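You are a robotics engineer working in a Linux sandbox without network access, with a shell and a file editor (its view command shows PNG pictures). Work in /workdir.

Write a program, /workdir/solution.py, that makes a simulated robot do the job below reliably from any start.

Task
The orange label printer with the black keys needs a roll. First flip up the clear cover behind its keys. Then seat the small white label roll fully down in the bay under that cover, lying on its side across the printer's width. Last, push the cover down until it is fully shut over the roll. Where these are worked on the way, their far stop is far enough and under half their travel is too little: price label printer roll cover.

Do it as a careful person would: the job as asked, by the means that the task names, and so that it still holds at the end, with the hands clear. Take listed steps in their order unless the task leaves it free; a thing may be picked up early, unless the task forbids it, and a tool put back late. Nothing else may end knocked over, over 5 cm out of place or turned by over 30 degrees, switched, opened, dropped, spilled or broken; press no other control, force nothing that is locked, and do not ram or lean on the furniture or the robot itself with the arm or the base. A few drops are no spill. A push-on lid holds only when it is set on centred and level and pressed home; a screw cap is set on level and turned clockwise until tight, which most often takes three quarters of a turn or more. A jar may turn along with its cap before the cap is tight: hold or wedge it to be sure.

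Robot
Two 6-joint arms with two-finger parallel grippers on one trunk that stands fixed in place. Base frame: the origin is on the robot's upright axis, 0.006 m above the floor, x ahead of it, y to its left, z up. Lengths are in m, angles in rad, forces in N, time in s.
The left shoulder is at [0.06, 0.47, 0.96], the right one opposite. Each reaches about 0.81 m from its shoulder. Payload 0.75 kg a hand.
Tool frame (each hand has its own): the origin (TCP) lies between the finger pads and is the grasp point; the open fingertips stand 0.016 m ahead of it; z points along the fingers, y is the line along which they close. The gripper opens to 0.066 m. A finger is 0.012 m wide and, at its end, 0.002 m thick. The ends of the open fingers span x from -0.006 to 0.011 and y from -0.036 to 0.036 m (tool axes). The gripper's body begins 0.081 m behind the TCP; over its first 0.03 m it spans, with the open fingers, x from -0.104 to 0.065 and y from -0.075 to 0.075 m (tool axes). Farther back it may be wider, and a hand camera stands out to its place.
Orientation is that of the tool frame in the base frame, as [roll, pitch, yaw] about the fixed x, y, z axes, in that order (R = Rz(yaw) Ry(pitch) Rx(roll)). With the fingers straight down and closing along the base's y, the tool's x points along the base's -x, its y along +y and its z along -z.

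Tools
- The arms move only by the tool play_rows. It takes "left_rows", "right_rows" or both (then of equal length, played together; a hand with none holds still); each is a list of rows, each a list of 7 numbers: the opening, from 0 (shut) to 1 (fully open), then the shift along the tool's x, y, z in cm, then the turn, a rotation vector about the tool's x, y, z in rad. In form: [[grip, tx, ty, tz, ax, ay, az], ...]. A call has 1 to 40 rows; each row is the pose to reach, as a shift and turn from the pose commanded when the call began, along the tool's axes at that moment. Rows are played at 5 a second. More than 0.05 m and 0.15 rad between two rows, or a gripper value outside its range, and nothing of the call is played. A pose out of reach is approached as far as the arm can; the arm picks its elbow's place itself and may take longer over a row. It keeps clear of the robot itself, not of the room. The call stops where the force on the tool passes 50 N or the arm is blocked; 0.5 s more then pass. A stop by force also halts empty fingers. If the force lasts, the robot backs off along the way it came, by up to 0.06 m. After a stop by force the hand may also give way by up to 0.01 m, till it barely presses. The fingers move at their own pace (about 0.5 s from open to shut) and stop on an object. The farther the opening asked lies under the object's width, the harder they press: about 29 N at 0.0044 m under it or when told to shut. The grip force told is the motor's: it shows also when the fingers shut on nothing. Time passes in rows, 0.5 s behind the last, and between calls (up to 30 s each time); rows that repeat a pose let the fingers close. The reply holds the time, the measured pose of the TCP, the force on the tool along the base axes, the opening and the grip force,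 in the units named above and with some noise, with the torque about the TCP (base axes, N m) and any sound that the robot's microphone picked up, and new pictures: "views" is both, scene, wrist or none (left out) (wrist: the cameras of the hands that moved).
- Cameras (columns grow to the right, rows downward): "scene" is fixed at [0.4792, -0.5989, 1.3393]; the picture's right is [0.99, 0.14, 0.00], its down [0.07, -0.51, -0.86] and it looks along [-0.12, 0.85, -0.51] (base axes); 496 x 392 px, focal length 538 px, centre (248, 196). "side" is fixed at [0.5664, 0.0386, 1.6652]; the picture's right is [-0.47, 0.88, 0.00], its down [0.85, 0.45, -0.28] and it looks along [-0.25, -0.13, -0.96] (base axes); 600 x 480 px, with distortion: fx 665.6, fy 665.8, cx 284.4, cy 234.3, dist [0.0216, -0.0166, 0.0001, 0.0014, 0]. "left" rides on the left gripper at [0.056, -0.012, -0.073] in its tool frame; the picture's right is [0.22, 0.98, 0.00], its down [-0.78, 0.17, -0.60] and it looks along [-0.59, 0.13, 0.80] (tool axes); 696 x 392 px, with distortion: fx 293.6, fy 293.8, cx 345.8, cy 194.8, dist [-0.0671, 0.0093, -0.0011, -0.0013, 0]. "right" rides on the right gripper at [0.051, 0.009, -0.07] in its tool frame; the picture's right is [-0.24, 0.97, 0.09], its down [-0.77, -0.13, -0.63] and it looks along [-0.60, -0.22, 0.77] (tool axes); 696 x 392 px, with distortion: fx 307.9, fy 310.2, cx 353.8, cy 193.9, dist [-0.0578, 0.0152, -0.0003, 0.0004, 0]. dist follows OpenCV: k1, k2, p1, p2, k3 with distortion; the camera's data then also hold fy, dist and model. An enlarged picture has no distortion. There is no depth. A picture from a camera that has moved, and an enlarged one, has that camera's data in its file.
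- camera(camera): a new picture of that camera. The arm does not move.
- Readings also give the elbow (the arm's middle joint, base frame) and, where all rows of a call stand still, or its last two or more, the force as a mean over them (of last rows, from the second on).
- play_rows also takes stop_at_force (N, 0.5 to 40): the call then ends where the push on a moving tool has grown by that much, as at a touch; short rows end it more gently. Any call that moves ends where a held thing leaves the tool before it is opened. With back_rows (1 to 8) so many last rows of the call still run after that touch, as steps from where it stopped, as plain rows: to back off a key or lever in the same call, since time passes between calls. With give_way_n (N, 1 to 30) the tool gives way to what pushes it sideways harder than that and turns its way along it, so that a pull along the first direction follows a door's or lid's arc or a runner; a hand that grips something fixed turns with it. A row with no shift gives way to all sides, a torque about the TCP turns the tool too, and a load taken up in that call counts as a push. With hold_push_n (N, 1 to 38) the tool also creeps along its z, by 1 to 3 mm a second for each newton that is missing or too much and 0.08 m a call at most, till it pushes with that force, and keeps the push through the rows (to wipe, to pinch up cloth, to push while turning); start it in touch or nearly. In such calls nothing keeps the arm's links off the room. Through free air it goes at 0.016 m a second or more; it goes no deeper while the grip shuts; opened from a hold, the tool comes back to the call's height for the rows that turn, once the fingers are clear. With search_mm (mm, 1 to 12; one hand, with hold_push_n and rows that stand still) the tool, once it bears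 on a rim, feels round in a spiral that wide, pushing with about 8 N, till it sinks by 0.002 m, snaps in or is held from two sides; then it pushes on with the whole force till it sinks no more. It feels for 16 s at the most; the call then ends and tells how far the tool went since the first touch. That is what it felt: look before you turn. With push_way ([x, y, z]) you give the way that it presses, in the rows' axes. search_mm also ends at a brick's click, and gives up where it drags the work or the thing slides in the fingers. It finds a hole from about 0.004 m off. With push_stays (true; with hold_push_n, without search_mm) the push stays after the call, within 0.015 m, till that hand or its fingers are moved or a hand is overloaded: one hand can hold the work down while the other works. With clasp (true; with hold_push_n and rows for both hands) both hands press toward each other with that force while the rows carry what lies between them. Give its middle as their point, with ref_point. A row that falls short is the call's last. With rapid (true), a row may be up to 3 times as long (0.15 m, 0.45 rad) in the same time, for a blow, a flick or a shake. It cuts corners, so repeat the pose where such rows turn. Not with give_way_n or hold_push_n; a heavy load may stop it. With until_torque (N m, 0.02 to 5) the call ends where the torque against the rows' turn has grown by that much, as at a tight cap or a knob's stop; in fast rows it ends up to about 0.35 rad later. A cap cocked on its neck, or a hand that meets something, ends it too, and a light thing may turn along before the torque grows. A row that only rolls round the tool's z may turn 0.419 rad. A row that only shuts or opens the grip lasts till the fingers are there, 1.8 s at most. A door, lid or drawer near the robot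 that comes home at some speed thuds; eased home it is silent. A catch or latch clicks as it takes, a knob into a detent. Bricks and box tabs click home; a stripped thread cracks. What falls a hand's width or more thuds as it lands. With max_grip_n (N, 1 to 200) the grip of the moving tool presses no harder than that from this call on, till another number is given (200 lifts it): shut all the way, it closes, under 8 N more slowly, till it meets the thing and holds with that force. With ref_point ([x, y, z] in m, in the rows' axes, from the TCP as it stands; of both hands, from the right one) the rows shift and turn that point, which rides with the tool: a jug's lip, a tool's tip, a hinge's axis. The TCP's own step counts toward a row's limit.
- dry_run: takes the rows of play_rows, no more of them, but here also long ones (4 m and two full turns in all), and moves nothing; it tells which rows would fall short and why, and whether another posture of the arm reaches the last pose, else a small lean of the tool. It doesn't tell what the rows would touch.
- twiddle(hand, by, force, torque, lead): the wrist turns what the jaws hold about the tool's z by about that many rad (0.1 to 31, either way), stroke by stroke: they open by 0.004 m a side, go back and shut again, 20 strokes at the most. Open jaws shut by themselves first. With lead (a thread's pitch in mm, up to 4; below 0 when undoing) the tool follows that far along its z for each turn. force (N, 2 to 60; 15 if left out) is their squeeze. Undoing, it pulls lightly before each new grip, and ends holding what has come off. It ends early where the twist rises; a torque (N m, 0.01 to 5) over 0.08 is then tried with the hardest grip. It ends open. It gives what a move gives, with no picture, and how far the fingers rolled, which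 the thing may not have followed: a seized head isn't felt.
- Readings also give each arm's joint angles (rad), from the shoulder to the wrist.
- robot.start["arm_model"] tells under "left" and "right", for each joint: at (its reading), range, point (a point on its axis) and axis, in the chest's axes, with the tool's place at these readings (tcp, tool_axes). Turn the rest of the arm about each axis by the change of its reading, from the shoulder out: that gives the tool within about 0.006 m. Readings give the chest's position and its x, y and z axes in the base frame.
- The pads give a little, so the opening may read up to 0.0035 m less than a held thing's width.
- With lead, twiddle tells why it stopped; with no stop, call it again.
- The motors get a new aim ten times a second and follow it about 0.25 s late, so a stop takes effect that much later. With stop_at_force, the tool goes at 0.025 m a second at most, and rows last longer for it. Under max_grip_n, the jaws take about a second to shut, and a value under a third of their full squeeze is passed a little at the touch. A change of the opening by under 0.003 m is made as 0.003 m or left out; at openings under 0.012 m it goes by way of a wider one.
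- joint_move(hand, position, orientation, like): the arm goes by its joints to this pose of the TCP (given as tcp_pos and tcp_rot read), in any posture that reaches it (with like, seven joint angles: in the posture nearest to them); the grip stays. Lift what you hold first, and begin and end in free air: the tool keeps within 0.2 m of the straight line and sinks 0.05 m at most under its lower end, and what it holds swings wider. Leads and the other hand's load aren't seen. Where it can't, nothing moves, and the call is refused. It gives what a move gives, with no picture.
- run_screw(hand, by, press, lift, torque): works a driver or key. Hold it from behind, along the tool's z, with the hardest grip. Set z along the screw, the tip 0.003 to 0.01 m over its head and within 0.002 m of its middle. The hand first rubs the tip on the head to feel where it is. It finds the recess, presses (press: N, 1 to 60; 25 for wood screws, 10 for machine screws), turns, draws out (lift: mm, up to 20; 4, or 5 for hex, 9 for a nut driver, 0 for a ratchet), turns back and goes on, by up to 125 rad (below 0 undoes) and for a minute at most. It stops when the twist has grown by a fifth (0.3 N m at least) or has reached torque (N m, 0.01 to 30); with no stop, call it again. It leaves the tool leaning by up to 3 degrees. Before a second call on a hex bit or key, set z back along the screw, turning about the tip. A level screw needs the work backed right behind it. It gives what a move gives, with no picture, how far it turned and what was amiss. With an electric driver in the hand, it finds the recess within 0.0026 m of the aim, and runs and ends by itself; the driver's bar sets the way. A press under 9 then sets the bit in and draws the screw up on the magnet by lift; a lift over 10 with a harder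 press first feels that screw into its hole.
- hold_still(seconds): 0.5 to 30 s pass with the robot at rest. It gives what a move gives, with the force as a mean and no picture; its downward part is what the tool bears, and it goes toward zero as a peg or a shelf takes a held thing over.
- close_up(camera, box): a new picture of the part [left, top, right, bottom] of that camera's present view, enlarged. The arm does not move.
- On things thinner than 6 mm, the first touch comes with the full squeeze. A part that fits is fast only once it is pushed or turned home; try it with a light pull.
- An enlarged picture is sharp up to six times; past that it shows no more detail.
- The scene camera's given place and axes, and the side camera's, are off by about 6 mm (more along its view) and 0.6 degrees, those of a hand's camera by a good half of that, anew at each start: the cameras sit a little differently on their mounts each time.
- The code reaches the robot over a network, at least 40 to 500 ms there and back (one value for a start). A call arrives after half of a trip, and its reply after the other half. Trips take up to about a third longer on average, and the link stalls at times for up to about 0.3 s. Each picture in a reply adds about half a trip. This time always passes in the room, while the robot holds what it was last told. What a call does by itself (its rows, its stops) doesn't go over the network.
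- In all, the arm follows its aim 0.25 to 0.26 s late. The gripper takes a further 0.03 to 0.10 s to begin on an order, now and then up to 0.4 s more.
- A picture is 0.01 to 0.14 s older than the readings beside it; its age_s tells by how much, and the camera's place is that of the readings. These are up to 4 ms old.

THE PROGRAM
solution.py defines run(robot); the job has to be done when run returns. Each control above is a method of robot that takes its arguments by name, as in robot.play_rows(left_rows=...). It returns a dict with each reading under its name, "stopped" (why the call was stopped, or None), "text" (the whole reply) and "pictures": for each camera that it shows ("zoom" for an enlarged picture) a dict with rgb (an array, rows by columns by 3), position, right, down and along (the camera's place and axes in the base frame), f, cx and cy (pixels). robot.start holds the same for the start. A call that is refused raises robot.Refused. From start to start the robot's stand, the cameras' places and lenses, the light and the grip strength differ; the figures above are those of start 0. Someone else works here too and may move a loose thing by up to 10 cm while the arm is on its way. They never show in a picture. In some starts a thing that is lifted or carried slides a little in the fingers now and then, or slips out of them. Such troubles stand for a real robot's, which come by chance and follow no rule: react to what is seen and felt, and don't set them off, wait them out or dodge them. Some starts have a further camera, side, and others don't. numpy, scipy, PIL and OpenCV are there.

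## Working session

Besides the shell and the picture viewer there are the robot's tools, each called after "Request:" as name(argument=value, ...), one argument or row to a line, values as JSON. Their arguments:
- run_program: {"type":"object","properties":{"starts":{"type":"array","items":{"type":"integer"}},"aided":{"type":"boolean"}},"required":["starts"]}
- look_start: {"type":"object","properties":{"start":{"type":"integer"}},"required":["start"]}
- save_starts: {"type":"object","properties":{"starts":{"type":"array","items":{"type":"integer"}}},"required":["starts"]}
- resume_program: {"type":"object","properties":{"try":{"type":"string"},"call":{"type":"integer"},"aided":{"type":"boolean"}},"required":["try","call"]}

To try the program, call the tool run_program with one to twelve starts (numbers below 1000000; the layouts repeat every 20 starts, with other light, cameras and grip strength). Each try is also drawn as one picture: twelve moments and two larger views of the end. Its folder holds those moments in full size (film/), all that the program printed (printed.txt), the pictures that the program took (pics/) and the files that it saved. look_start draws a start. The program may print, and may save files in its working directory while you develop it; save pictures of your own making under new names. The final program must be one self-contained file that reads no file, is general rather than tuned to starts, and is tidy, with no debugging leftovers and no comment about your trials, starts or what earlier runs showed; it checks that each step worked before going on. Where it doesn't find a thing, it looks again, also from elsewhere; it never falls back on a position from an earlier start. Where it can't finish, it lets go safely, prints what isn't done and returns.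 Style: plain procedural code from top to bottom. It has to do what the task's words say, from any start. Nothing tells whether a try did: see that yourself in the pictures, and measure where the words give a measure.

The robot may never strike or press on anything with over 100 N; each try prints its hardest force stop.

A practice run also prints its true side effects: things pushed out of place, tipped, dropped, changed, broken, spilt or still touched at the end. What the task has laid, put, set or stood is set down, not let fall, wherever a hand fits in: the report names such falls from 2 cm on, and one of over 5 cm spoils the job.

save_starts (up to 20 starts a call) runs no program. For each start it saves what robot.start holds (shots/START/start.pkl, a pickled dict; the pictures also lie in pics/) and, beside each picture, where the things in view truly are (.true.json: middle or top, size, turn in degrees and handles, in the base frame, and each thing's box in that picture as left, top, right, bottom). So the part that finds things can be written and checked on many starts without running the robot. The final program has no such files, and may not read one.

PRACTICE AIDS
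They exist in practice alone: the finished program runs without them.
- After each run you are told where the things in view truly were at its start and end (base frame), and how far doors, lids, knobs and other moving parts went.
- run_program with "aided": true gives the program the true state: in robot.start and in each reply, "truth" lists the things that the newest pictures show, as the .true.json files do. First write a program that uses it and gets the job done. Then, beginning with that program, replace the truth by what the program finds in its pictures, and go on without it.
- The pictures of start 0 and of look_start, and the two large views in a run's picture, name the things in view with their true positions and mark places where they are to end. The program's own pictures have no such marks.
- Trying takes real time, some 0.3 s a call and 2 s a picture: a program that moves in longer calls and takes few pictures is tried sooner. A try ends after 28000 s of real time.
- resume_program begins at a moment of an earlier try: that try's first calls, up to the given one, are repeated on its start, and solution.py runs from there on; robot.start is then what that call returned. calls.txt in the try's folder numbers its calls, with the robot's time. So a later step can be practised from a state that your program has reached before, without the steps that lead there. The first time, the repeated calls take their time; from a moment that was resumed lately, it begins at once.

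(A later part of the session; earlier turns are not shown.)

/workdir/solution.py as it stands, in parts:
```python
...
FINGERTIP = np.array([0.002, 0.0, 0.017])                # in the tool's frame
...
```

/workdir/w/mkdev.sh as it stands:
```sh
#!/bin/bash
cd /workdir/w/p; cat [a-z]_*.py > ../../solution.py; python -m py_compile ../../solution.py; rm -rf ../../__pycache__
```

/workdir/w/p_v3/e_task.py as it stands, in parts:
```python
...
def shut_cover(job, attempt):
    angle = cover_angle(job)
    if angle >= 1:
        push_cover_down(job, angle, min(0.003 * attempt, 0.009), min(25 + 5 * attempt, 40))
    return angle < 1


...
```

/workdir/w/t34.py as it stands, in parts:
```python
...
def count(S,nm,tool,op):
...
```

```bash
cd /workdir && sed -n 1,82p w/p/e_task.py; python - <<'E'
import glob,re
res={}
for f in sorted(glob.glob('runs/*/out.txt')):
    L=open(f).read().split('\n'); s=f.split('start')[1].split('/')[0]
    n=0; first=None; un=0; uns=[]
    for i,l in enumerate(L):
        if 'push_co/m' in l: n=0
        if 'push_co/p' in l:
            n+=1
            if 'click' in L[i-1] and first is None: first=(5+5*n, re.search(r'F (\(.*?\))',l).group(1), re.search(r'r (\(.*?\))',l).group(1))
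        if 'unlatch/p r' in l: un+=1
        if 'unlatch/m l' in l and un: uns.append(un); un=0
    if first or uns: res[s]=(first,uns)
for s,v in sorted(res.items(), key=lambda kv: (kv[1][0] or (0,))[0]): print(s,v)
E
```

```text
# ---------------------------------------------------------------- working the cover

def unlatch_cover(job, angle):
    """Lift the cover out of its catch with a finger under its tab; the left hand holds the printer down."""
    left, right = job.left, job.right
    level = about("y", 20) @ hand_rotation(22, 90) @ about("z", 90)
    lower_tip = FINGERTIP - [0, FULL_OPENING / 2, 0]
    under_tab = hand_at(level, on_cover(angle, [0.022, -0.003, 0.067]), lower_tip)
    move(job, right, shifted(under_tab, x=-0.08, y=-0.07, z=0.09))
    approach(job, right, backed_off(under_tab, 0.09), 0.02)
    approach(job, right, backed_off(under_tab, 0.04), 0.006)
    move(job, right, backed_off(under_tab, 0.012), pace=0.008)

    *way_in, on_display = [hand_at(hand_rotation(-81, pitch), [0.0015, y, z]) for pitch, y, z in
                           ((42, 0.15, 0.12), (50, 0.085, 0.082), (53, 0.042, 0.068), (53, 0.016, 0.051))]
    left.grip = 0
    for tool, within in zip(way_in, (0.03, 0.012, 0.006)):
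        approach(job, left, tool, within)
        if distance_to(job, right, under_tab) > 0.022:
            raise Setback("the printer has moved")
    move(job, left, on_display, pace=0.008, touching=True)
    press(job, left, [5.5, -2.5, -20])

    move(job, right, under_tab, shifted(under_tab, x=0.002, z=0.008), pace=0.004, touching=True)
    latched = tool_pose(job, right)
    trace_tab(job, right)  #DEV
    for force in range(8, 37, 4):
        if force == 16:
            press(job, left, [9, -4, -33])
        press(job, right, force * np.array([0.3, -0.15, 0.95]), lower_tip)
        trace_tab(job, right)  #DEV
        if distance_to(job, right, latched) > 0.018:
            break
    out, _, up = apply(tool_pose(job, right), lower_tip) - HINGE
    lifted = np.degrees(np.arctan2(up, -out)) - 18
    arc = [hand_at(level, on_cover(a, [0.022, -0.003, 0.076]), lower_tip) for a in np.arange(lifted + 4, 36, 4)]
    move(job, right, *(arc or [tool_pose(job, right)]), pace=0.005, touching=True)
    trace_tab(job, right)  #DEV
    move(job, left, *way_in[::-1], lookout(left))
    move(job, right, backed_off(tool_pose(job, right), 0.04), shifted(under_tab, x=-0.08, y=-0.07, z=0.09))


def swing_cover_up(job, angle, beyond):
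    """Push the unlatched cover to its far stop, with the shut fingers under its front rim."""
    right = job.right
    rim, finger_back = [0.0255, -0.01, 0.051], [-0.0076, 0, 0.003]
    arc = [hand_at(hand_rotation(15, 28 + 0.22 * a), on_cover(a, rim), finger_back)
           for a in np.linspace(min(angle, 70), 91 + beyond, 8)]
    approach(job, right, hand_at(hand_rotation(15, 30), [-0.04, -0.01, 0.10]), 0.01)
    set_grip(job, right, 0)
    move(job, right, shifted(arc[0], x=-0.03))
    move(job, right, *arc, pace=0.006, touching=True)
    trace_tab(job, right)  #DEV
    move(job, right, shifted(arc[-1], x=-0.04), shifted(arc[-1], x=-0.08, z=0.04), pace=0.012)


def push_cover_down(job, angle, deeper, force):
    """Draw the cover forward with the shut fingers laid over its tab, and press it home."""
    right = job.right
    arc = [hand_at(hand_rotation(40, 32 + a / 8), on_cover(a, [0.024 + deeper, 0.004, 0.086 + 0.008 * a / 90]))
           for a in np.linspace(angle, 0, 12)]
    approach(job, right, hand_at(hand_rotation(40, 20), [-0.02, -0.05, 0.14]), 0.015)
    set_grip(job, right, 0)
    over = shifted(arc[0], z=0.175 - arc[0][2, 3])
    move(job, right, shifted(tool_pose(job, right), z=0.02), over, shifted(arc[0], z=0.02))
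    trace_tab(job, right)  #DEV
    job.clicked = False
    move(job, right, *arc, pace=0.006, touching=True)
    for push in range(10, force + 1, 5):
        slid_off = (apply(tool_pose(job, right), FINGERTIP) < [0.012, -0.02, 0.078]).any()
        if slid_off or (job.clicked and push > 10):
            break
        press(job, right, push * np.array([0.27, 0.24, -1]))
    trace_tab(job, right)  #DEV
    move(job, right, shifted(tool_pose(job, right), z=0.05))


# ---------------------------------------------------------------- carrying the roll

def grasp_pose(roll, yaw, pitch, lean):
    """The tool's pose on a lying roll, as deep as the lower fingertip has room for."""
    room = 0.012 if roll[2, 3] < ROLL_WIDTH else 0.009
204 (None, [2])
796 (None, [2])
3 (None, [2])
9 (None, [2])
1 ((10, '(-1 0 5)', '(31 2 88)'), [2])
406 ((10, '(2 0 8)', '(23 3 87)'), [2])
508 ((10, '(-3 -2 5)', '(27 2 87)'), [2])
711 ((10, '(-2 -2 5)', '(26 3 86)'), [2])
17 ((15, '(11 16 14)', '(22 -1 86)'), [])
7 ((15, '(3 2 11)', '(25 3 87)'), [2])
102 ((15, '(3 2 9)', '(23 2 87)'), [2])
14 ((15, '(7 6 10)', '(25 2 87)'), [2])
305 ((15, '(8 10 12)', '(25 1 88)'), [2])
732 ((15, '(7 8 12)', '(24 2 86)'), [2])
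753 ((15, '(2 0 11)', '(23 1 87)'), [2])
775 ((15, '(4 7 10)', '(24 1 86)'), [2])
838 ((15, '(3 4 10)', '(23 2 87)'), [2])
859 ((15, '(9 10 12)', '(24 2 88)'), [2])
600 ((20, '(9 7 16)', '(24 0 87)'), [2])
643 ((20, '(9 11 17)', '(26 0 86)'), [2])
690 ((20, '(5 4 12)', '(24 2 87)'), [2])
621 ((25, '(6 8 18)', '(23 0 87)'), [2])
669 ((25, '(5 6 18)', '(24 3 86)'), [2])
817 ((25, '(6 10 21)', '(23 -2 87)'), [2])
0 ((25, '(8 7 19)', '(23 2 87)'), [2])
13 ((25, '(5 7 14)', '(24 2 87)'), [2])
125637 ((30, '(4 8 21)', '(26 1 85)'), [2])
742096 ((30, '(4 7 21)', '(25 2 87)'), [2])
36915 ((40, '(11 16 28)', '(35 0 88)'), [2])
```

```bash
cd /workdir && python - <<'E'
p='w/p/e_task.py'; s=open(p).read()
old="push_cover_down(job, angle, min(0.003 * attempt, 0.009), min(25 + 5 * attempt, 40))"
new="push_cover_down(job, angle, min(0.002 * attempt, 0.008), min(30 + 15 * attempt, 55))"
assert s.count(old)==1; open(p,'w').write(s.replace(old,new))
E
bash w/mkdev.sh && cat >> solution.py <<'E'

_press, _push = press, push_cover_down
def press(job, arm, force, part=FINGERTIP):
    _press(job, arm, force, part); job.clicked = False
def push_cover_down(job, angle, deeper, force):
    _push(job, angle, 0.002, 55)
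E
python -m py_compile solution.py && rm -rf __pycache__ && echo ok
```

```text
ok
```

Request:
run_program(
  starts=[36915,8162,70031,904574,58213],
  aided=true,
)

```text
start 36915: the program ran to its end; ended at 153 s after 93 calls; force stops 0; side effects: none; picture: runs/024_start36915/film.png
truly, at the start (base frame, m): price label printer roll cover middle [0.438, -0.051, 0.868], turned to -0.0 degrees (shut 0.0, open 90.0); label roll middle [0.428, 0.091, 0.807], turned -92.0 degrees; label printer's roll bay top [0.442, -0.051, 0.844], turned -92.0 degrees; price label printer one key middle [0.366, -0.014, 0.835], slid to -0.0 (shut 0.0, open 0.002); price label printer four key middle [0.346, -0.013, 0.831], slid to -0.0 (shut 0.0, open 0.002); price label printer seven key middle [0.326, -0.012, 0.826], slid to -0.0 (shut 0.0, open 0.002); price label printer clear key middle [0.306, -0.012, 0.821], slid to -0.0 (shut 0.0, open 0.002); price label printer three key middle [0.363, -0.082, 0.835], slid to -0.0 (shut 0.0, open 0.002); price label printer six key middle [0.343, -0.081, 0.831], slid to -0.0 (shut 0.0, open 0.002); price label printer two key middle [0.364, -0.048, 0.835], slid to -0.0 (shut 0.0, open 0.002); price label printer five key middle [0.344, -0.047, 0.831], slid to -0.0 (shut 0.0, open 0.002); price label printer nine key middle [0.323, -0.08, 0.826], slid to -0.0 (shut 0.0, open 0.002); price label printer eight key middle [0.324, -0.046, 0.826], slid to -0.0 (shut 0.0, open 0.002); price label printer zero key middle [0.304, -0.045, 0.821], slid to -0.0 (shut 0.0, open 0.002); price label printer print key middle [0.303, -0.079, 0.821], slid to -0.0 (shut 0.0, open 0.002); price label printer middle [0.387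, -0.049, 0.821], turned -92.0 degrees
truly, at the end (base frame, m): price label printer roll cover middle [0.439, -0.053, 0.868], turned to -0.0 degrees (shut 0.0, open 90.0); label roll middle [0.444, -0.053, 0.857], turned 177.0 degrees; label printer's roll bay top [0.443, -0.053, 0.844], turned -92.0 degrees; price label printer six key middle [0.344, -0.084, 0.831], slid to -0.0 (shut 0.0, open 0.002); price label printer three key middle [0.364, -0.084, 0.835], slid to -0.0 (shut 0.0, open 0.002); price label printer nine key middle [0.324, -0.083, 0.826], slid to -0.0 (shut 0.0, open 0.002); price label printer four key middle [0.346, -0.016, 0.831], slid to -0.0 (shut 0.0, open 0.002); price label printer print key middle [0.304, -0.082, 0.821], slid to -0.0 (shut 0.0, open 0.002); price label printer one key middle [0.366, -0.016, 0.835], slid to -0.0 (shut 0.0, open 0.002); price label printer seven key middle [0.326, -0.015, 0.826], slid to -0.0 (shut 0.0, open 0.002); price label printer clear key middle [0.306, -0.014, 0.821], slid to -0.0 (shut 0.0, open 0.002); price label printer five key middle [0.345, -0.05, 0.831], slid to -0.0 (shut 0.0, open 0.002); price label printer two key middle [0.365, -0.05, 0.835], slid to -0.0 (shut 0.0, open 0.002); price label printer eight key middle [0.325, -0.049, 0.826], slid to -0.0 (shut 0.0, open 0.002); price label printer zero key middle [0.305, -0.048, 0.821], slid to -0.0 (shut 0.0, open 0.002); price label printer middle [0.388, -0.051, 0.821], turned -92.0 degrees
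truly, parts that move: price label printer roll cover turns from 0 (shut) to 90 (open) degrees: -0 at the start, -0 to 90 on the way, -0 at the end; price label printer one key slides from 0 (shut) to 2 (open) mm: -0 at the start, -0 to -0 on the way, -0 at the end; price label printer four key slides from 0 (shut) to 2 (open) mm: -0 at the start, -0 to -0 on the way, -0 at the end; price label printer seven key slides from 0 (shut) to 2 (open) mm: -0 at the start, -0 to -0 on the way, -0 at the end; price label printer clear key slides from 0 (shut) to 2 (open) mm: -0 at the start, -0 to -0 on the way, -0 at the end; price label printer three key slides from 0 (shut) to 2 (open) mm: -0 at the start, -0 to -0 on the way, -0 at the end; price label printer six key slides from 0 (shut) to 2 (open) mm: -0 at the start, -0 to -0 on the way, -0 at the end; price label printer two key slides from 0 (shut) to 2 (open) mm: -0 at the start, -0 to -0 on the way, -0 at the end
Done: the roll lies in its bay and the cover is shut.

start 8162: the program ran to its end; ended at 200 s after 92 calls; force stops 1, the hardest at 54 N; side effects: none; picture: runs/024_start8162/film.png
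truly, at the start (base frame, m): price label printer roll cover middle [0.488, -0.014, 0.878], turned to -0.0 degrees (shut 0.0, open 90.0); label roll middle [0.472, 0.127, 0.818], turned -90.0 degrees; label printer's roll bay top [0.492, -0.014, 0.855], turned -90.0 degrees; price label printer nine key middle [0.374, -0.048, 0.837], slid to -0.0 (shut 0.0, open 0.002); price label printer print key middle [0.354, -0.048, 0.832], slid to -0.0 (shut 0.0, open 0.002); price label printer six key middle [0.394, -0.048, 0.841], slid to -0.0 (shut 0.0, open 0.002); price label printer three key middle [0.414, -0.048, 0.846], slid to -0.0 (shut 0.0, open 0.002); price label printer eight key middle [0.374, -0.014, 0.837], slid to -0.0 (shut 0.0, open 0.002); price label printer zero key middle [0.354, -0.014, 0.832], slid to -0.0 (shut 0.0, open 0.002); price label printer five key middle [0.394, -0.014, 0.841], slid to -0.0 (shut 0.0, open 0.002); price label printer two key middle [0.414, -0.014, 0.846], slid to -0.0 (shut 0.0, open 0.002); price label printer seven key middle [0.374, 0.02, 0.837], slid to -0.0 (shut 0.0, open 0.002); price label printer clear key middle [0.354, 0.02, 0.832], slid to -0.0 (shut 0.0, open 0.002); price label printer four key middle [0.394, 0.02, 0.841], slid to -0.0 (shut 0.0, open 0.002); price label printer one key middle [0.414, 0.02, 0.846], slid to -0.0 (shut 0.0, open 0.002); price label printer middle [0.437, -0.014, 0.832], turned -90.0 degrees
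truly, at the end (base frame, m): price label printer roll cover middle [0.49, -0.016, 0.878], turned to -0.0 degrees (shut 0.0, open 90.0); label roll middle [0.495, -0.014, 0.868], turned -179.0 degrees; label printer's roll bay top [0.494, -0.016, 0.855], turned -89.0 degrees; price label printer four key middle [0.396, 0.016, 0.841], slid to -0.0 (shut 0.0, open 0.002); price label printer six key middle [0.397, -0.052, 0.841], slid to -0.0 (shut 0.0, open 0.002); price label printer one key middle [0.416, 0.017, 0.846], slid to -0.0 (shut 0.0, open 0.002); price label printer three key middle [0.417, -0.051, 0.846], slid to -0.0 (shut 0.0, open 0.002); price label printer nine key middle [0.377, -0.052, 0.837], slid to -0.0 (shut 0.0, open 0.002); price label printer seven key middle [0.376, 0.016, 0.837], slid to -0.0 (shut 0.0, open 0.002); price label printer print key middle [0.357, -0.052, 0.832], slid to -0.0 (shut 0.0, open 0.002); price label printer clear key middle [0.356, 0.016, 0.832], slid to -0.0 (shut 0.0, open 0.002); price label printer five key middle [0.396, -0.018, 0.841], slid to -0.0 (shut 0.0, open 0.002); price label printer two key middle [0.416, -0.017, 0.846], slid to -0.0 (shut 0.0, open 0.002); price label printer eight key middle [0.376, -0.018, 0.837], slid to -0.0 (shut 0.0, open 0.002); price label printer zero key middle [0.356, -0.018, 0.832], slid to -0.0 (shut 0.0, open 0.002); price label printer middle [0.439, -0.017, 0.832], turned -89.0 degrees
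truly, parts that move: price label printer roll cover turns from 0 (shut) to 90 (open) degrees: -0 at the start, -0 to 89.7 on the way, -0 at the end; price label printer nine key slides from 0 (shut) to 2 (open) mm: -0 at the start, -0 to -0 on the way, -0 at the end; price label printer print key slides from 0 (shut) to 2 (open) mm: -0 at the start, -0 to -0 on the way, -0 at the end; price label printer six key slides from 0 (shut) to 2 (open) mm: -0 at the start, -0 to -0 on the way, -0 at the end; price label printer three key slides from 0 (shut) to 2 (open) mm: -0 at the start, -0 to -0 on the way, -0 at the end; price label printer eight key slides from 0 (shut) to 2 (open) mm: -0 at the start, -0 to -0 on the way, -0 at the end; price label printer zero key slides from 0 (shut) to 2 (open) mm: -0 at the start, -0 to -0 on the way, -0 at the end; price label printer five key slides from 0 (shut) to 2 (open) mm: -0 at the start, -0 to -0 on the way, -0 at the end
Setback: stopped in row 3 (right hand): the force on the tool passed its limit at 54 N (the readings are from after the stop); the commanded pose is now the measured one
Done: the roll lies in its bay and the cover is shut.

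start 70031: the program ran to its end; ended at 206 s after 101 calls; force stops 1, the hardest at 60 N; side effects: none; picture: runs/024_start70031/film.png
truly, at the start (base frame, m): price label printer roll cover middle [0.45, 0.005, 0.875], turned to -0.0 degrees (shut 0.0, open 90.0); label roll middle [0.43, 0.146, 0.815], turned -88.0 degrees; label printer's roll bay top [0.454, 0.006, 0.851], turned -88.0 degrees; price label printer nine key middle [0.337, -0.032, 0.833], slid to -0.0 (shut 0.0, open 0.002); price label printer print key middle [0.317, -0.033, 0.829], slid to -0.0 (shut 0.0, open 0.002); price label printer six key middle [0.357, -0.031, 0.838], slid to -0.0 (shut 0.0, open 0.002); price label printer three key middle [0.377, -0.031, 0.843], slid to -0.0 (shut 0.0, open 0.002); price label printer eight key middle [0.336, 0.002, 0.833], slid to -0.0 (shut 0.0, open 0.002); price label printer zero key middle [0.316, 0.001, 0.829], slid to -0.0 (shut 0.0, open 0.002); price label printer five key middle [0.356, 0.003, 0.838], slid to -0.0 (shut 0.0, open 0.002); price label printer two key middle [0.376, 0.003, 0.843], slid to -0.0 (shut 0.0, open 0.002); price label printer one key middle [0.375, 0.037, 0.843], slid to -0.0 (shut 0.0, open 0.002); price label printer four key middle [0.355, 0.037, 0.838], slid to -0.0 (shut 0.0, open 0.002); price label printer seven key middle [0.335, 0.036, 0.833], slid to -0.0 (shut 0.0, open 0.002); price label printer clear key middle [0.315, 0.035, 0.829], slid to -0.0 (shut 0.0, open 0.002); price label printer middle [0.399, 0.004, 0.829], turned -88.0 degrees
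truly, at the end (base frame, m): price label printer roll cover middle [0.469, -0.014, 0.875], turned to -0.0 degrees (shut 0.0, open 90.0); label roll middle [0.474, -0.012, 0.865], turned -180.0 degrees; label printer's roll bay top [0.473, -0.014, 0.851], turned -90.0 degrees; price label printer six key middle [0.375, -0.048, 0.838], slid to -0.0 (shut 0.0, open 0.002); price label printer three key middle [0.395, -0.048, 0.843], slid to -0.0 (shut 0.0, open 0.002); price label printer nine key middle [0.355, -0.049, 0.833], slid to -0.0 (shut 0.0, open 0.002); price label printer four key middle [0.375, 0.02, 0.838], slid to -0.0 (shut 0.0, open 0.002); price label printer one key middle [0.395, 0.02, 0.843], slid to -0.0 (shut 0.0, open 0.002); price label printer print key middle [0.335, -0.049, 0.829], slid to -0.0 (shut 0.0, open 0.002); price label printer seven key middle [0.355, 0.019, 0.833], slid to -0.0 (shut 0.0, open 0.002); price label printer clear key middle [0.335, 0.019, 0.829], slid to -0.0 (shut 0.0, open 0.002); price label printer five key middle [0.375, -0.014, 0.838], slid to -0.0 (shut 0.0, open 0.002); price label printer two key middle [0.395, -0.014, 0.843], slid to -0.0 (shut 0.0, open 0.002); price label printer eight key middle [0.355, -0.015, 0.833], slid to -0.0 (shut 0.0, open 0.002); price label printer zero key middle [0.335, -0.015, 0.829], slid to -0.0 (shut 0.0, open 0.002); price label printer middle [0.418, -0.014, 0.829], turned -90.0 degrees
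truly, parts that move: price label printer roll cover turns from 0 (shut) to 90 (open) degrees: -0 at the start, -0 to 90 on the way, -0 at the end; price label printer nine key slides from 0 (shut) to 2 (open) mm: -0 at the start, -0 to -0 on the way, -0 at the end; price label printer print key slides from 0 (shut) to 2 (open) mm: -0 at the start, -0 to -0 on the way, -0 at the end; price label printer six key slides from 0 (shut) to 2 (open) mm: -0 at the start, -0 to -0 on the way, -0 at the end; price label printer three key slides from 0 (shut) to 2 (open) mm: -0 at the start, -0 to -0 on the way, -0 at the end; price label printer eight key slides from 0 (shut) to 2 (open) mm: -0 at the start, -0 to -0 on the way, -0 at the end; price label printer zero key slides from 0 (shut) to 2 (open) mm: -0 at the start, -0 to -0 on the way, -0 at the end; price label printer five key slides from 0 (shut) to 2 (open) mm: -0 at the start, -0 to -0 on the way, -0 at the end
Setback: stopped in row 3 (right hand): the force on the tool passed its limit at 60 N (the readings are from after the stop); the commanded pose is now the measured one
Done: the roll lies in its bay and the cover is shut.

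start 904574: the program ran to its end; ended at 165 s after 94 calls; force stops 1, the hardest at 60 N; side effects: none; picture: runs/024_start904574/film.png
truly, at the start (base frame, m): price label printer roll cover middle [0.5, -0.118, 0.866], turned to -0.0 degrees (shut 0.0, open 90.0); label roll middle [0.496, 0.024, 0.806], turned -95.0 degrees; label printer's roll bay top [0.504, -0.118, 0.842], turned -95.0 degrees; price label printer three key middle [0.423, -0.145, 0.834], slid to -0.0 (shut 0.0, open 0.002); price label printer clear key middle [0.369, -0.072, 0.82], slid to -0.0 (shut 0.0, open 0.002); price label printer six key middle [0.403, -0.144, 0.829], slid to -0.0 (shut 0.0, open 0.002); price label printer seven key middle [0.389, -0.074, 0.824], slid to -0.0 (shut 0.0, open 0.002); price label printer nine key middle [0.383, -0.142, 0.824], slid to -0.0 (shut 0.0, open 0.002); price label printer four key middle [0.409, -0.076, 0.829], slid to -0.0 (shut 0.0, open 0.002); price label printer print key middle [0.364, -0.14, 0.82], slid to -0.0 (shut 0.0, open 0.002); price label printer zero key middle [0.367, -0.106, 0.82], slid to -0.0 (shut 0.0, open 0.002); price label printer one key middle [0.429, -0.078, 0.834], slid to -0.0 (shut 0.0, open 0.002); price label printer eight key middle [0.386, -0.108, 0.824], slid to -0.0 (shut 0.0, open 0.002); price label printer two key middle [0.426, -0.112, 0.834], slid to -0.0 (shut 0.0, open 0.002); price label printer five key middle [0.406, -0.11, 0.829], slid to -0.0 (shut 0.0, open 0.002); price label printer middle [0.449, -0.114, 0.82], turned -95.0 degrees
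truly, at the end (base frame, m): price label printer roll cover middle [0.499, -0.122, 0.866], turned to -0.0 degrees (shut 0.0, open 90.0); label roll middle [0.504, -0.121, 0.856], turned 175.0 degrees; label printer's roll bay top [0.503, -0.123, 0.842], turned -95.0 degrees; price label printer four key middle [0.408, -0.081, 0.829], slid to -0.0 (shut 0.0, open 0.002); price label printer one key middle [0.428, -0.083, 0.834], slid to -0.0 (shut 0.0, open 0.002); price label printer six key middle [0.402, -0.149, 0.829], slid to -0.0 (shut 0.0, open 0.002); price label printer three key middle [0.422, -0.15, 0.834], slid to -0.0 (shut 0.0, open 0.002); price label printer seven key middle [0.388, -0.079, 0.824], slid to -0.0 (shut 0.0, open 0.002); price label printer nine key middle [0.383, -0.147, 0.824], slid to -0.0 (shut 0.0, open 0.002); price label printer clear key middle [0.368, -0.078, 0.82], slid to -0.0 (shut 0.0, open 0.002); price label printer print key middle [0.363, -0.145, 0.82], slid to -0.0 (shut 0.0, open 0.002); price label printer five key middle [0.405, -0.115, 0.829], slid to -0.0 (shut 0.0, open 0.002); price label printer two key middle [0.425, -0.116, 0.834], slid to -0.0 (shut 0.0, open 0.002); price label printer eight key middle [0.385, -0.113, 0.824], slid to -0.0 (shut 0.0, open 0.002); price label printer zero key middle [0.365, -0.112, 0.82], slid to -0.0 (shut 0.0, open 0.002); price label printer middle [0.448, -0.118, 0.82], turned -95.0 degrees
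truly, parts that move: price label printer roll cover turns from 0 (shut) to 90 (open) degrees: -0 at the start, -0 to 88.2 on the way, -0 at the end; price label printer three key slides from 0 (shut) to 2 (open) mm: -0 at the start, -0 to -0 on the way, -0 at the end; price label printer clear key slides from 0 (shut) to 2 (open) mm: -0 at the start, -0 to -0 on the way, -0 at the end; price label printer six key slides from 0 (shut) to 2 (open) mm: -0 at the start, -0 to -0 on the way, -0 at the end; price label printer seven key slides from 0 (shut) to 2 (open) mm: -0 at the start, -0 to -0 on the way, -0 at the end; price label printer nine key slides from 0 (shut) to 2 (open) mm: -0 at the start, -0 to -0 on the way, -0 at the end; price label printer four key slides from 0 (shut) to 2 (open) mm: -0 at the start, -0 to -0 on the way, -0 at the end; price label printer print key slides from 0 (shut) to 2 (open) mm: -0 at the start, -0 to -0 on the way, -0 at the end
Setback: stopped in row 3 (right hand): the force on the tool passed its limit at 60 N (the readings are from after the stop); the commanded pose is now the measured one
Done: the roll lies in its bay and the cover is shut.

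start 58213: the program ran to its end; ended at 168 s after 97 calls; force stops 0; side effects: none; picture: runs/024_start58213/film.png
truly, at the start (base frame, m): price label printer roll cover middle [0.431, -0.072, 0.87], turned to -0.0 degrees (shut 0.0, open 90.0); label roll middle [0.408, 0.068, 0.81], turned -87.0 degrees; label printer's roll bay top [0.436, -0.072, 0.846], turned -87.0 degrees; price label printer three key middle [0.359, -0.11, 0.838], slid to -0.0 (shut 0.0, open 0.002); price label printer six key middle [0.339, -0.111, 0.833], slid to -0.0 (shut 0.0, open 0.002); price label printer nine key middle [0.32, -0.112, 0.829], slid to -0.0 (shut 0.0, open 0.002); price label printer two key middle [0.358, -0.076, 0.838], slid to -0.0 (shut 0.0, open 0.002); price label printer five key middle [0.338, -0.077, 0.833], slid to -0.0 (shut 0.0, open 0.002); price label printer print key middle [0.3, -0.113, 0.824], slid to -0.0 (shut 0.0, open 0.002); price label printer eight key middle [0.318, -0.078, 0.829], slid to -0.0 (shut 0.0, open 0.002); price label printer zero key middle [0.298, -0.079, 0.824], slid to -0.0 (shut 0.0, open 0.002); price label printer one key middle [0.356, -0.042, 0.838], slid to -0.0 (shut 0.0, open 0.002); price label printer four key middle [0.336, -0.043, 0.833], slid to -0.0 (shut 0.0, open 0.002); price label printer seven key middle [0.316, -0.044, 0.829], slid to -0.0 (shut 0.0, open 0.002); price label printer clear key middle [0.296, -0.045, 0.824], slid to -0.0 (shut 0.0, open 0.002); price label printer middle [0.381, -0.075, 0.824], turned -87.0 degrees
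truly, at the end (base frame, m): price label printer roll cover middle [0.428, -0.073, 0.87], turned to -0.0 degrees (shut 0.0, open 90.0); label roll middle [0.433, -0.071, 0.86], turned 4.0 degrees; label printer's roll bay top [0.433, -0.073, 0.846], turned -87.0 degrees; price label printer six key middle [0.337, -0.112, 0.833], slid to -0.0 (shut 0.0, open 0.002); price label printer three key middle [0.357, -0.111, 0.838], slid to -0.0 (shut 0.0, open 0.002); price label printer nine key middle [0.317, -0.114, 0.829], slid to -0.0 (shut 0.0, open 0.002); price label printer four key middle [0.333, -0.045, 0.833], slid to -0.0 (shut 0.0, open 0.002); price label printer one key middle [0.353, -0.043, 0.838], slid to -0.0 (shut 0.0, open 0.002); price label printer seven key middle [0.313, -0.046, 0.829], slid to -0.0 (shut 0.0, open 0.002); price label printer print key middle [0.297, -0.115, 0.824], slid to -0.0 (shut 0.0, open 0.002); price label printer clear key middle [0.293, -0.047, 0.824], slid to -0.0 (shut 0.0, open 0.002); price label printer five key middle [0.335, -0.079, 0.833], slid to -0.0 (shut 0.0, open 0.002); price label printer two key middle [0.355, -0.077, 0.838], slid to -0.0 (shut 0.0, open 0.002); price label printer eight key middle [0.315, -0.08, 0.829], slid to -0.0 (shut 0.0, open 0.002); price label printer zero key middle [0.295, -0.081, 0.824], slid to -0.0 (shut 0.0, open 0.002); price label printer middle [0.378, -0.076, 0.824], turned -87.0 degrees
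truly, parts that move: price label printer roll cover turns from 0 (shut) to 90 (open) degrees: -0 at the start, -0 to 90 on the way, -0 at the end; price label printer three key slides from 0 (shut) to 2 (open) mm: -0 at the start, -0 to -0 on the way, -0 at the end; price label printer six key slides from 0 (shut) to 2 (open) mm: -0 at the start, -0 to -0 on the way, -0 at the end; price label printer nine key slides from 0 (shut) to 2 (open) mm: -0 at the start, -0 to -0 on the way, -0 at the end; price label printer two key slides from 0 (shut) to 2 (open) mm: -0 at the start, -0 to -0 on the way, -0 at the end; price label printer five key slides from 0 (shut) to 2 (open) mm: -0 at the start, -0 to -0 on the way, -0 at the end; price label printer print key slides from 0 (shut) to 2 (open) mm: -0 at the start, -0 to -0 on the way, -0 at the end; price label printer eight key slides from 0 (shut) to 2 (open) mm: -0 at the start, -0 to -0 on the way, -0 at the end
Done: the roll lies in its bay and the cover is shut.
```

```bash
cd /workdir && for s in 36915 8162 904574 58213; do echo "=== $s"; awk '/push_co/{f=1} f' runs/024_start$s/out.txt | grep -E "push_co|tab |>>|true|SETBACK|withdra" | cut -c1-150; done; echo "=== 70031"; grep -E "push_co|unlatch|swing_c|tab |>>|true|SETBACK|withdra|MOVED" runs/024_start70031/out.txt | cut -c1-130
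```

```text
=== 36915
 76 push_co/m r (138 4 139) err (1.3 0 -0.7) -++--+ (-2 -6 3 -7 -7 6) F (2 4 7) 0
 78 push_co/m r (29 4 90) err (2.7 0 3.6) +++--+ (5 1 2 3 1 2) F (4 2 10) 0
 85    >> heard: click
 89       true ((0 (0.483 -0.054 0.846)) (0.444 -0.053 0.858))
 90 push_co/m r (28 1 129) err (1.2 -0.1 -7.2) 0--++- (-1 -50 -10 2 -2 -5) F (-1 -1 -10) 0
 92       true ((0 (0.483 -0.054 0.846)) (0.444 -0.053 0.857))
 92 tab 0 0.97 1
=== 8162
 75 push_co/m r (135 4 137) err (-1.4 -0.2 -3.2) -++--+ (-3 -4 -5 2 -1 -4) F (4 5 6) 0
 76       true ((89.7 (0.536 -0.013 0.857)) (0.496 -0.012 0.868))
 77 push_co/m r (30 4 90) err (3.9 0.1 3.7) +++--+ (4 -3 4 11 2 -7) F (8 9 12) 0
 80    >> heard: click
 86    >> stops so far: 1, the hardest at 54 N stopped in row 3 (right hand): the force on the tool passed its limit at 54 N (the readings are from af
 86 SETBACK stopped in row 3 (right hand): the force on the tool passed its limit at 54 N (the readings are from after the stop); the commanded pose i
 87    >> stops so far: 1, the hardest at 54 N
 87 withdra/m r (2 -21 147) err (-1 -0.3 -7.5) +--++- (0 -29 -12 4 3 -3) F (0 0 -10) 0
 88    >> stops so far: 1, the hardest at 54 N
 88 withdra/m r (-80 -159 202) err (-0.6 0.5 2.2) --+++- (-4 -15 -1 4 16 -2) F (12 14 2) 0
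 89    >> stops so far: 1, the hardest at 54 N
 89 withdra/m l (-80 159 198) err (0.4 -0.7 -1.6) ++++++ (1 15 5 1 7 2) F (0 -1 5) 0.066
 90    >> stops so far: 1, the hardest at 54 N
 91       true ((0 (0.534 -0.015 0.857)) (0.495 -0.014 0.868))
 91 tab 0 0.93 0.98
=== 904574
 76 push_co/m r (136 4 139) err (0.8 -0.1 -2.5) -+++-- (-2 -9 5 4 -9 -7) F (4 4 7) 0
 78 push_co/m r (29 4 90) err (2.9 0.2 4.2) +++--+ (4 -2 5 10 -1 -9) F (7 3 9) 0
 80    >> heard: click
 88    >> stops so far: 1, the hardest at 60 N stopped in row 3 (right hand): the force on the tool passed its limit at 60 N (the readings are from af
 88 SETBACK stopped in row 3 (right hand): the force on the tool passed its limit at 60 N (the readings are from after the stop); the commanded pose i
 89    >> stops so far: 1, the hardest at 60 N
 89 withdra/m r (0 -20 147) err (0.4 0.6 -7.5) +--++- (2 -31 1 1 -6 -3) F (-2 -2 -10) 0
 90    >> stops so far: 1, the hardest at 60 N
 90 withdra/m r (-80 -160 203) err (-0.4 -0.6 2.6) --+++- (0 -10 7 -2 1 2) F (10 8 1) 0
 91    >> stops so far: 1, the hardest at 60 N
 91 withdra/m l (-80 160 195) err (0.1 0 -4.9) ++++0- (0 15 3 9 2 -5) F (-2 3 3) 0.0659
 92    >> stops so far: 1, the hardest at 60 N
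 93       true ((0 (0.543 -0.126 0.844)) (0.504 -0.121 0.856))
 93 tab 0 0.96 1
=== 58213
 80 push_co/m r (137 4 137) err (0.2 -0.1 -2.5) -+++-- (0 -4 -3 -8 0 10) F (3 3 7) 0
 82 push_co/m r (28 5 90) err (2.1 0.9 3.6) +++--+ (4 0 3 5 -1 -3) F (5 4 9) 0
 84    >> heard: click
 93       true ((0 (0.473 -0.07 0.849)) (0.434 -0.07 0.86))
 94 push_co/m r (25 1 131) err (0 0.2 -6.1) 0--++- (1 -42 -16 -7 6 4) F (-2 0 -9) 0
 96       true ((0 (0.472 -0.071 0.848)) (0.433 -0.071 0.86))
 96 tab 0 0.97 1
=== 70031
  3       true ((0 (0.494 0.007 0.853)) (0.43 0.146 0.815))
  7 tab -0.1 0.92 1
  8 unlatch/m r (-46 -73 188) err (1.1 -0.1 -0.2) -++--- (-1 -4 0 1 0 -9) F (-1 2 5) 0.066
 13 unlatch/m r (22 -7 102) err (-0.4 0.1 0.6) -+---- (-5 -5 -8 -18 1 6) F (-7 -12 4) 0.066
 20 unlatch/m l (1 14 52) err (-0.6 -1.6 1.2) ++-+-- (1 -3 -13 -8 -4 7) F (-10 11 6) 0
 22 unlatch/m r (33 -3 101) err (-2.3 -0.4 -4.7) ---+-- (-9 -46 -13 -1 -3 -5) F (-4 -1 -10) 0.066
 25       true ((0.2 (0.503 0 0.853)) (0.43 0.146 0.815))
 27       true ((14.5 (0.51 -0.013 0.853)) (0.43 0.146 0.815))
 28 unlatch/m r (59 -6 138) err (-0.3 -2.7 -5.4) ---+-- (-3 -44 -17 4 -3 -13) F (-2 -2 -9) 0.066
 29       true ((22.7 (0.51 -0.013 0.853)) (0.43 0.146 0.815))
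 30 unlatch/m l (-80 162 202) err (0.3 1.8 2.3) +---++ (8 -31 -16 -8 5 14) F (2 0 -9) 0
 31 unlatch/m r (-46 -73 191) err (0.8 -0.3 3) +-+++- (4 -35 5 -11 6 5) F (7 12 -6) 0.066
 33       true ((24.1 (0.51 -0.013 0.853)) (0.43 0.146 0.815))
 33   sight r 346 1 e (-15 12.9 0) (0 0 3.8) MOVED 0 (2 0 1 5 -15 28) (416 -7 801) -1.9
 33 tab 24.1 0.88 1
 37 swing_c/m r (0 -11 62) err (-0.5 -0.4 -0.2) -+---+ (-2 -4 -16 -7 -1 0) F (-8 -12 2) 0
 38 swing_c/m r (98 -9 104) err (-0.6 -0.3 -0.2) -+---+ (-3 -4 -18 -4 -3 -4) F (-9 -10 2) 0
 39       true ((86 (0.516 -0.011 0.853)) (0.43 0.146 0.815))
 40 swing_c/m r (18 -11 136) err (0 -1.4 -8.1) +-+++- (3 -45 4 -8 -1 7) F (10 17 -3) 0
 42       true ((86.1 (0.516 -0.011 0.853)) (0.43 0.146 0.815))
 42   sight r 346 1 e (-5.1 0.2 -0.1) (0.2 0 -1) MOVED 0 (2 -1 2 4 -14 30) (421 -7 801) -0.7
 42 tab 87.3 0.77 0.92
 46 swing_c/m r (43 -11 100) err (1.1 -1.2 0.2) -+---+ (0 -5 -12 -12 -5 11) F (-10 -13 2) 0
 47 swing_c/m r (100 -7 102) err (-3.6 1.6 -1.6) -+---+ (-7 -5 -15 -16 -8 9) F (-14 -15 2) 0
 48       true ((90 (0.518 -0.01 0.853)) (0.43 0.146 0.815))
 49 swing_c/m r (23 -9 137) err (-0.5 0.5 -7) +-+++- (0 -48 1 1 -3 -4) F (10 16 -5) 0
 51 tab 90.9 0.78 0.83
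 64       true ((90 (0.518 -0.01 0.853)) (0.43 0.144 0.87))
 66       true ((90 (0.518 -0.01 0.853)) (0.445 0.07 0.9))
 68       true ((90 (0.518 -0.01 0.853)) (0.462 0.01 0.89))
 72       true ((90 (0.518 -0.01 0.853)) (0.479 -0.009 0.866))
 77       true ((90 (0.515 -0.009 0.853)) (0.475 -0.008 0.865))
 79 tab 90.7 0.78 0.85
 83 push_co/m r (138 1 137) err (1.1 -2.5 -2.5) -++--+ (1 -5 -3 -10 -2 14) F (3 4 6) 0
 85 push_co/m r (30 4 90) err (4.1 -0.2 3.6) +++--+ (5 -3 1 8 6 -1) F (9 9 10) 0
 89    >> heard: click
 95    >> stops so far: 1, the hardest at 60 N stopped in row 3 (right hand): the force on the tool passed its limit at 60 N (the 
 95 SETBACK stopped in row 3 (right hand): the force on the tool passed its limit at 60 N (the readings are from after the stop); 
 96    >> stops so far: 1, the hardest at 60 N
 96 withdra/m r (2 -23 147) err (0.1 0.1 -6.9) +--++- (1 -25 -11 8 9 -4) F (-1 -1 -9) 0
 97    >> stops so far: 1, the hardest at 60 N
 97 withdra/m r (-81 -161 202) err (-1.2 -1.5 2.3) --+++- (2 -8 -5 -1 17 3) F (10 11 2) 0
 98    >> stops so far: 1, the hardest at 60 N
 98 withdra/m l (-80 161 198) err (-0.5 0.8 -2.1) +++-++ (2 15 4 0 4 7) F (2 -1 5) 0.066
 99    >> stops so far: 1, the hardest at 60 N
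100       true ((0 (0.513 -0.014 0.853)) (0.474 -0.012 0.865))
100 tab -0.1 0.94 1
```

```bash
cd /workdir && for s in 70031 8162 904574; do echo "=== $s"; grep -E "^ *(19|2[0-9]|30) " runs/024_start$s/out.txt | cut -c1-130; done; python - <<'E'
import glob,re
import numpy as np
rows=[]
for f in sorted(glob.glob('/workdir/runs/0[12]*/out.txt')):
    L=open(f).read().split('\n')
    p0=None; seq=[]; on=False
    for l in L:
        m=re.search(r'true \(\(([-\d.]+) \(([-\d.e]+) ([-\d.e]+) ([-\d.]+)\)',l)
        if m:
            a,x,y,z=map(float,m.groups())
            if p0 is None: p0=np.array([x,y])
            if on: seq.append((a,*np.round((np.array([x,y])-p0)*1000).astype(int).tolist()))
        if 'unlatch/m l' in l:
            if on: break
            on=True
    if seq: print(f.split('/')[-2], seq)
E
```

```text
=== 70031
 19   sight l 228 0.67 e (0.1 0.3 -0.3) (0.2 0.1 -0.1)  0 (-10 7 -3 -1 16 -31) (401 6 801) 1.9
 20 unlatch/m l (1 14 52) err (-0.6 -1.6 1.2) ++-+-- (1 -3 -13 -8 -4 7) F (-10 11 6) 0
 21 press/p l (9 16 54) err (7.1 1.6 1.5) 000000 (-7 44 22 -36 -78 0) F (2 -6 20) 0
 22 unlatch/m r (33 -3 101) err (-2.3 -0.4 -4.7) ---+-- (-9 -46 -13 -1 -3 -5) F (-4 -1 -10) 0.066
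 24 press/p r (39 -9 108) err (6.1 -5 5.9) 000000 (-6 -19 -12 -18 50 -1) F (1 0 -9) 0.0661
 25       true ((0.2 (0.503 0 0.853)) (0.43 0.146 0.815))
 26 press/p r (50 -15 128) err (10 -5.6 18.8) 000000 (-10 -28 -18 -28 76 -1) F (-2 0 -8) 0.066
 27       true ((14.5 (0.51 -0.013 0.853)) (0.43 0.146 0.815))
 28 unlatch/m r (59 -6 138) err (-0.3 -2.7 -5.4) ---+-- (-3 -44 -17 4 -3 -13) F (-2 -2 -9) 0.066
 29       true ((22.7 (0.51 -0.013 0.853)) (0.43 0.146 0.815))
 30 unlatch/m l (-80 162 202) err (0.3 1.8 2.3) +---++ (8 -31 -16 -8 5 14) F (2 0 -9) 0
=== 8162
 19 approac/m l (1 42 68) err (-0.3 -0.1 0) ++-+-- (4 -4 -14 6 -8 -4) F (-12 11 5) 0
 20   sight l 209 0.66 e (-0.5 0.3 -0.5) (-0.3 0 -0.2)  1 (-9 -8 6 48 6 -61) (434 -19 806) -0.4
 21 unlatch/m l (2 15 53) err (0.4 -1 1.9) ++-+-+ (4 -3 -10 8 -10 -1) F (-13 12 6) 0
 22 press/p l (7 16 53) err (4.2 0.5 0.3) 000000 (-7 47 23 -49 -57 0) F (2 -6 19) 0
 23 unlatch/m r (33 -2 100) err (-2.4 1.1 -6.1) ---+-- (-7 -49 -15 -6 2 -6) F (-4 -2 -9) 0.066
 25 press/p r (34 -2 108) err (1.3 0.2 7.6) 000000 (-6 -19 -12 -17 50 -1) F (-4 -3 -7) 0.066
 26       true ((0.1 (0.536 -0.015 0.857)) (0.472 0.127 0.818))
 27 press/p r (44 -7 128) err (9.4 -4.6 18.8) 000000 (-10 -28 -18 -27 76 -1) F (-1 -2 -9) 0.066
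 28       true ((19.4 (0.537 -0.016 0.857)) (0.472 0.127 0.818))
 29 unlatch/m r (59 -2 143) err (-0.9 1 -1.4) ---+-- (-4 -43 -16 8 -1 -13) F (-4 -2 -7) 0.066
 30       true ((31.4 (0.537 -0.016 0.857)) (0.472 0.127 0.818))
=== 904574
 19 approac/m l (2 42 67) err (1 -0.5 -1.5) ++-+-+ (3 -10 -7 10 -9 -4) F (-12 15 4) 0
 20   sight l 218 0.69 e (-0.4 0.5 0.2) (-0.3 0 -0.3)  2 (-16 1 -8 60 -4 -90) (453 -117 792) -5.3
 21 unlatch/m l (1 15 52) err (-0.1 -0.6 1.2) ++---+ (3 -8 -4 -3 -13 2) F (-13 16 6) 0
 22 press/p l (1 14 52) err (-1 -1.1 -0.4) 000000 (-8 54 28 -65 -15 0) F (6 -9 21) 0
 23 unlatch/m r (32 0 105) err (-3.3 2.5 -1.1) ---+-- (-10 -41 -16 3 0 -8) F (-6 -2 -11) 0.0659
 25 press/p r (38 -4 117) err (5.4 -2.9 10.9) 000000 (-6 -17 -12 -10 55 0) F (-1 0 -9) 0.0659
 26       true ((10.8 (0.546 -0.123 0.844)) (0.496 0.024 0.806))
 27 press/p r (47 -8 139) err (8.2 -4.1 20.8) 000000 (-9 -26 -17 -15 84 -1) F (-2 -1 -8) 0.0659
 28       true ((24.1 (0.546 -0.123 0.844)) (0.496 0.024 0.806))
 29 unlatch/m r (60 -4 146) err (-0.3 -0.6 1.8) ---+-- (-5 -37 -15 -6 -8 0) F (-5 -3 -8) 0.0659
 30       true ((33.7 (0.546 -0.123 0.844)) (0.496 0.024 0.806))
010_start1 [(25.2, 2, 3)]
011_start1 [(25.0, 0, 0)]
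012_start14 [(27.0, 2, 0)]
012_start17 [(26.2, 0, 0)]
012_start3 [(24.7, 0, -1)]
012_start7 [(0.0, 12, 6), (0.0, 13, 7)]
013_start7 [(0.0, 1, 0), (0.1, 1, 0), (0.1, 1, 0), (0.1, 2, 2), (0.1, 4, 5), (0.2, 7, 10)]
014_start7 [(9.5, 2, 0), (25.5, 2, 0), (34.7, 2, 0)]
015_start102 [(4.9, 1, 0), (20.0, 1, 0), (32.3, 1, 0)]
015_start14 [(11.6, 0, 0), (28.0, 0, 0), (33.8, 0, 0)]
015_start204 [(7.6, 4, 0), (23.1, 4, 0), (31.8, 4, 0)]
015_start305 [(10.1, 1, 0), (24.1, 1, 0), (33.3, 1, 0)]
015_start406 [(4.3, 0, 0), (21.8, 0, 0), (37.7, 0, 0)]
015_start508 [(6.7, 2, 0), (22.2, 2, 0), (34.4, 2, 0)]
018_start0 [(0.2, 9, -10), (17.9, 10, -12), (28.0, 10, -12)]
018_start1 [(8.2, 0, 0), (24.8, 0, 0), (34.3, 0, 0)]
018_start13 [(0.1, 0, 0), (18.1, 1, 0), (35.4, 1, 0)]
018_start3 [(4.0, 0, 0), (21.3, 0, 0), (33.0, 0, 0)]
018_start9 [(7.7, 2, 0), (24.5, 2, 0), (35.1, 2, 0)]
019_start1 [(12.0, 0, 0), (26.0, 0, 0), (35.8, 0, 0)]
019_start13 [(0.1, 0, 0), (18.2, 1, 0), (35.6, 1, 0)]
019_start204 [(0.0, 1, 0), (1.1, 7, 0), (16.1, 9, 0), (23.4, 9, 0)]
019_start3 [(0.3, 0, 0), (20.2, 0, 0), (39.0, 0, 0)]
019_start9 [(9.5, 2, 0), (27.3, 2, 0), (32.0, 2, 0)]
020_start1 [(12.6, 0, 0), (27.0, 0, 0), (36.7, 0, 0)]
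020_start13 [(0.1, 0, 0), (19.9, 0, 0), (38.3, 0, 0)]
020_start669 [(10.1, 0, 0), (25.0, 0, 0), (37.8, 0, 0)]
023_start125637 [(0.1, 0, 0), (20.4, 2, -1), (35.0, 2, -1)]
023_start36915 [(7.8, 1, 0), (22.7, 1, 0), (36.6, 1, 0)]
023_start742096 [(0.1, 0, 0), (20.1, 2, -1), (33.3, 2, -1)]
024_start36915 [(8.1, 0, 0), (22.4, 0, 0), (35.5, 0, 0)]
024_start58213 [(5.4, 0, 0), (23.6, 0, 0), (35.1, 0, 0)]
024_start70031 [(0.2, 9, -7), (14.5, 16, -20), (22.7, 16, -20)]
024_start8162 [(0.1, 4, -1), (19.4, 5, -2), (31.4, 5, -2)]
024_start904574 [(10.8, 2, -1), (24.1, 2, -1), (33.7, 2, -1)]
```

```bash
cd /workdir && python - <<'E'
p='w/p/e_task.py'; s=open(p).read()
a="    press(job, left, [5.5, -2.5, -20])\n"
b="        if force == 16:\n            press(job, left, [9, -4, -33])\n"
assert s.count(a)==1 and s.count(b)==1
open(p,'w').write(s.replace(a,"    press(job, left, [6.5, -3, -33])\n").replace(b,""))
E
bash w/mkdev.sh && echo ok
```

```text
ok
```

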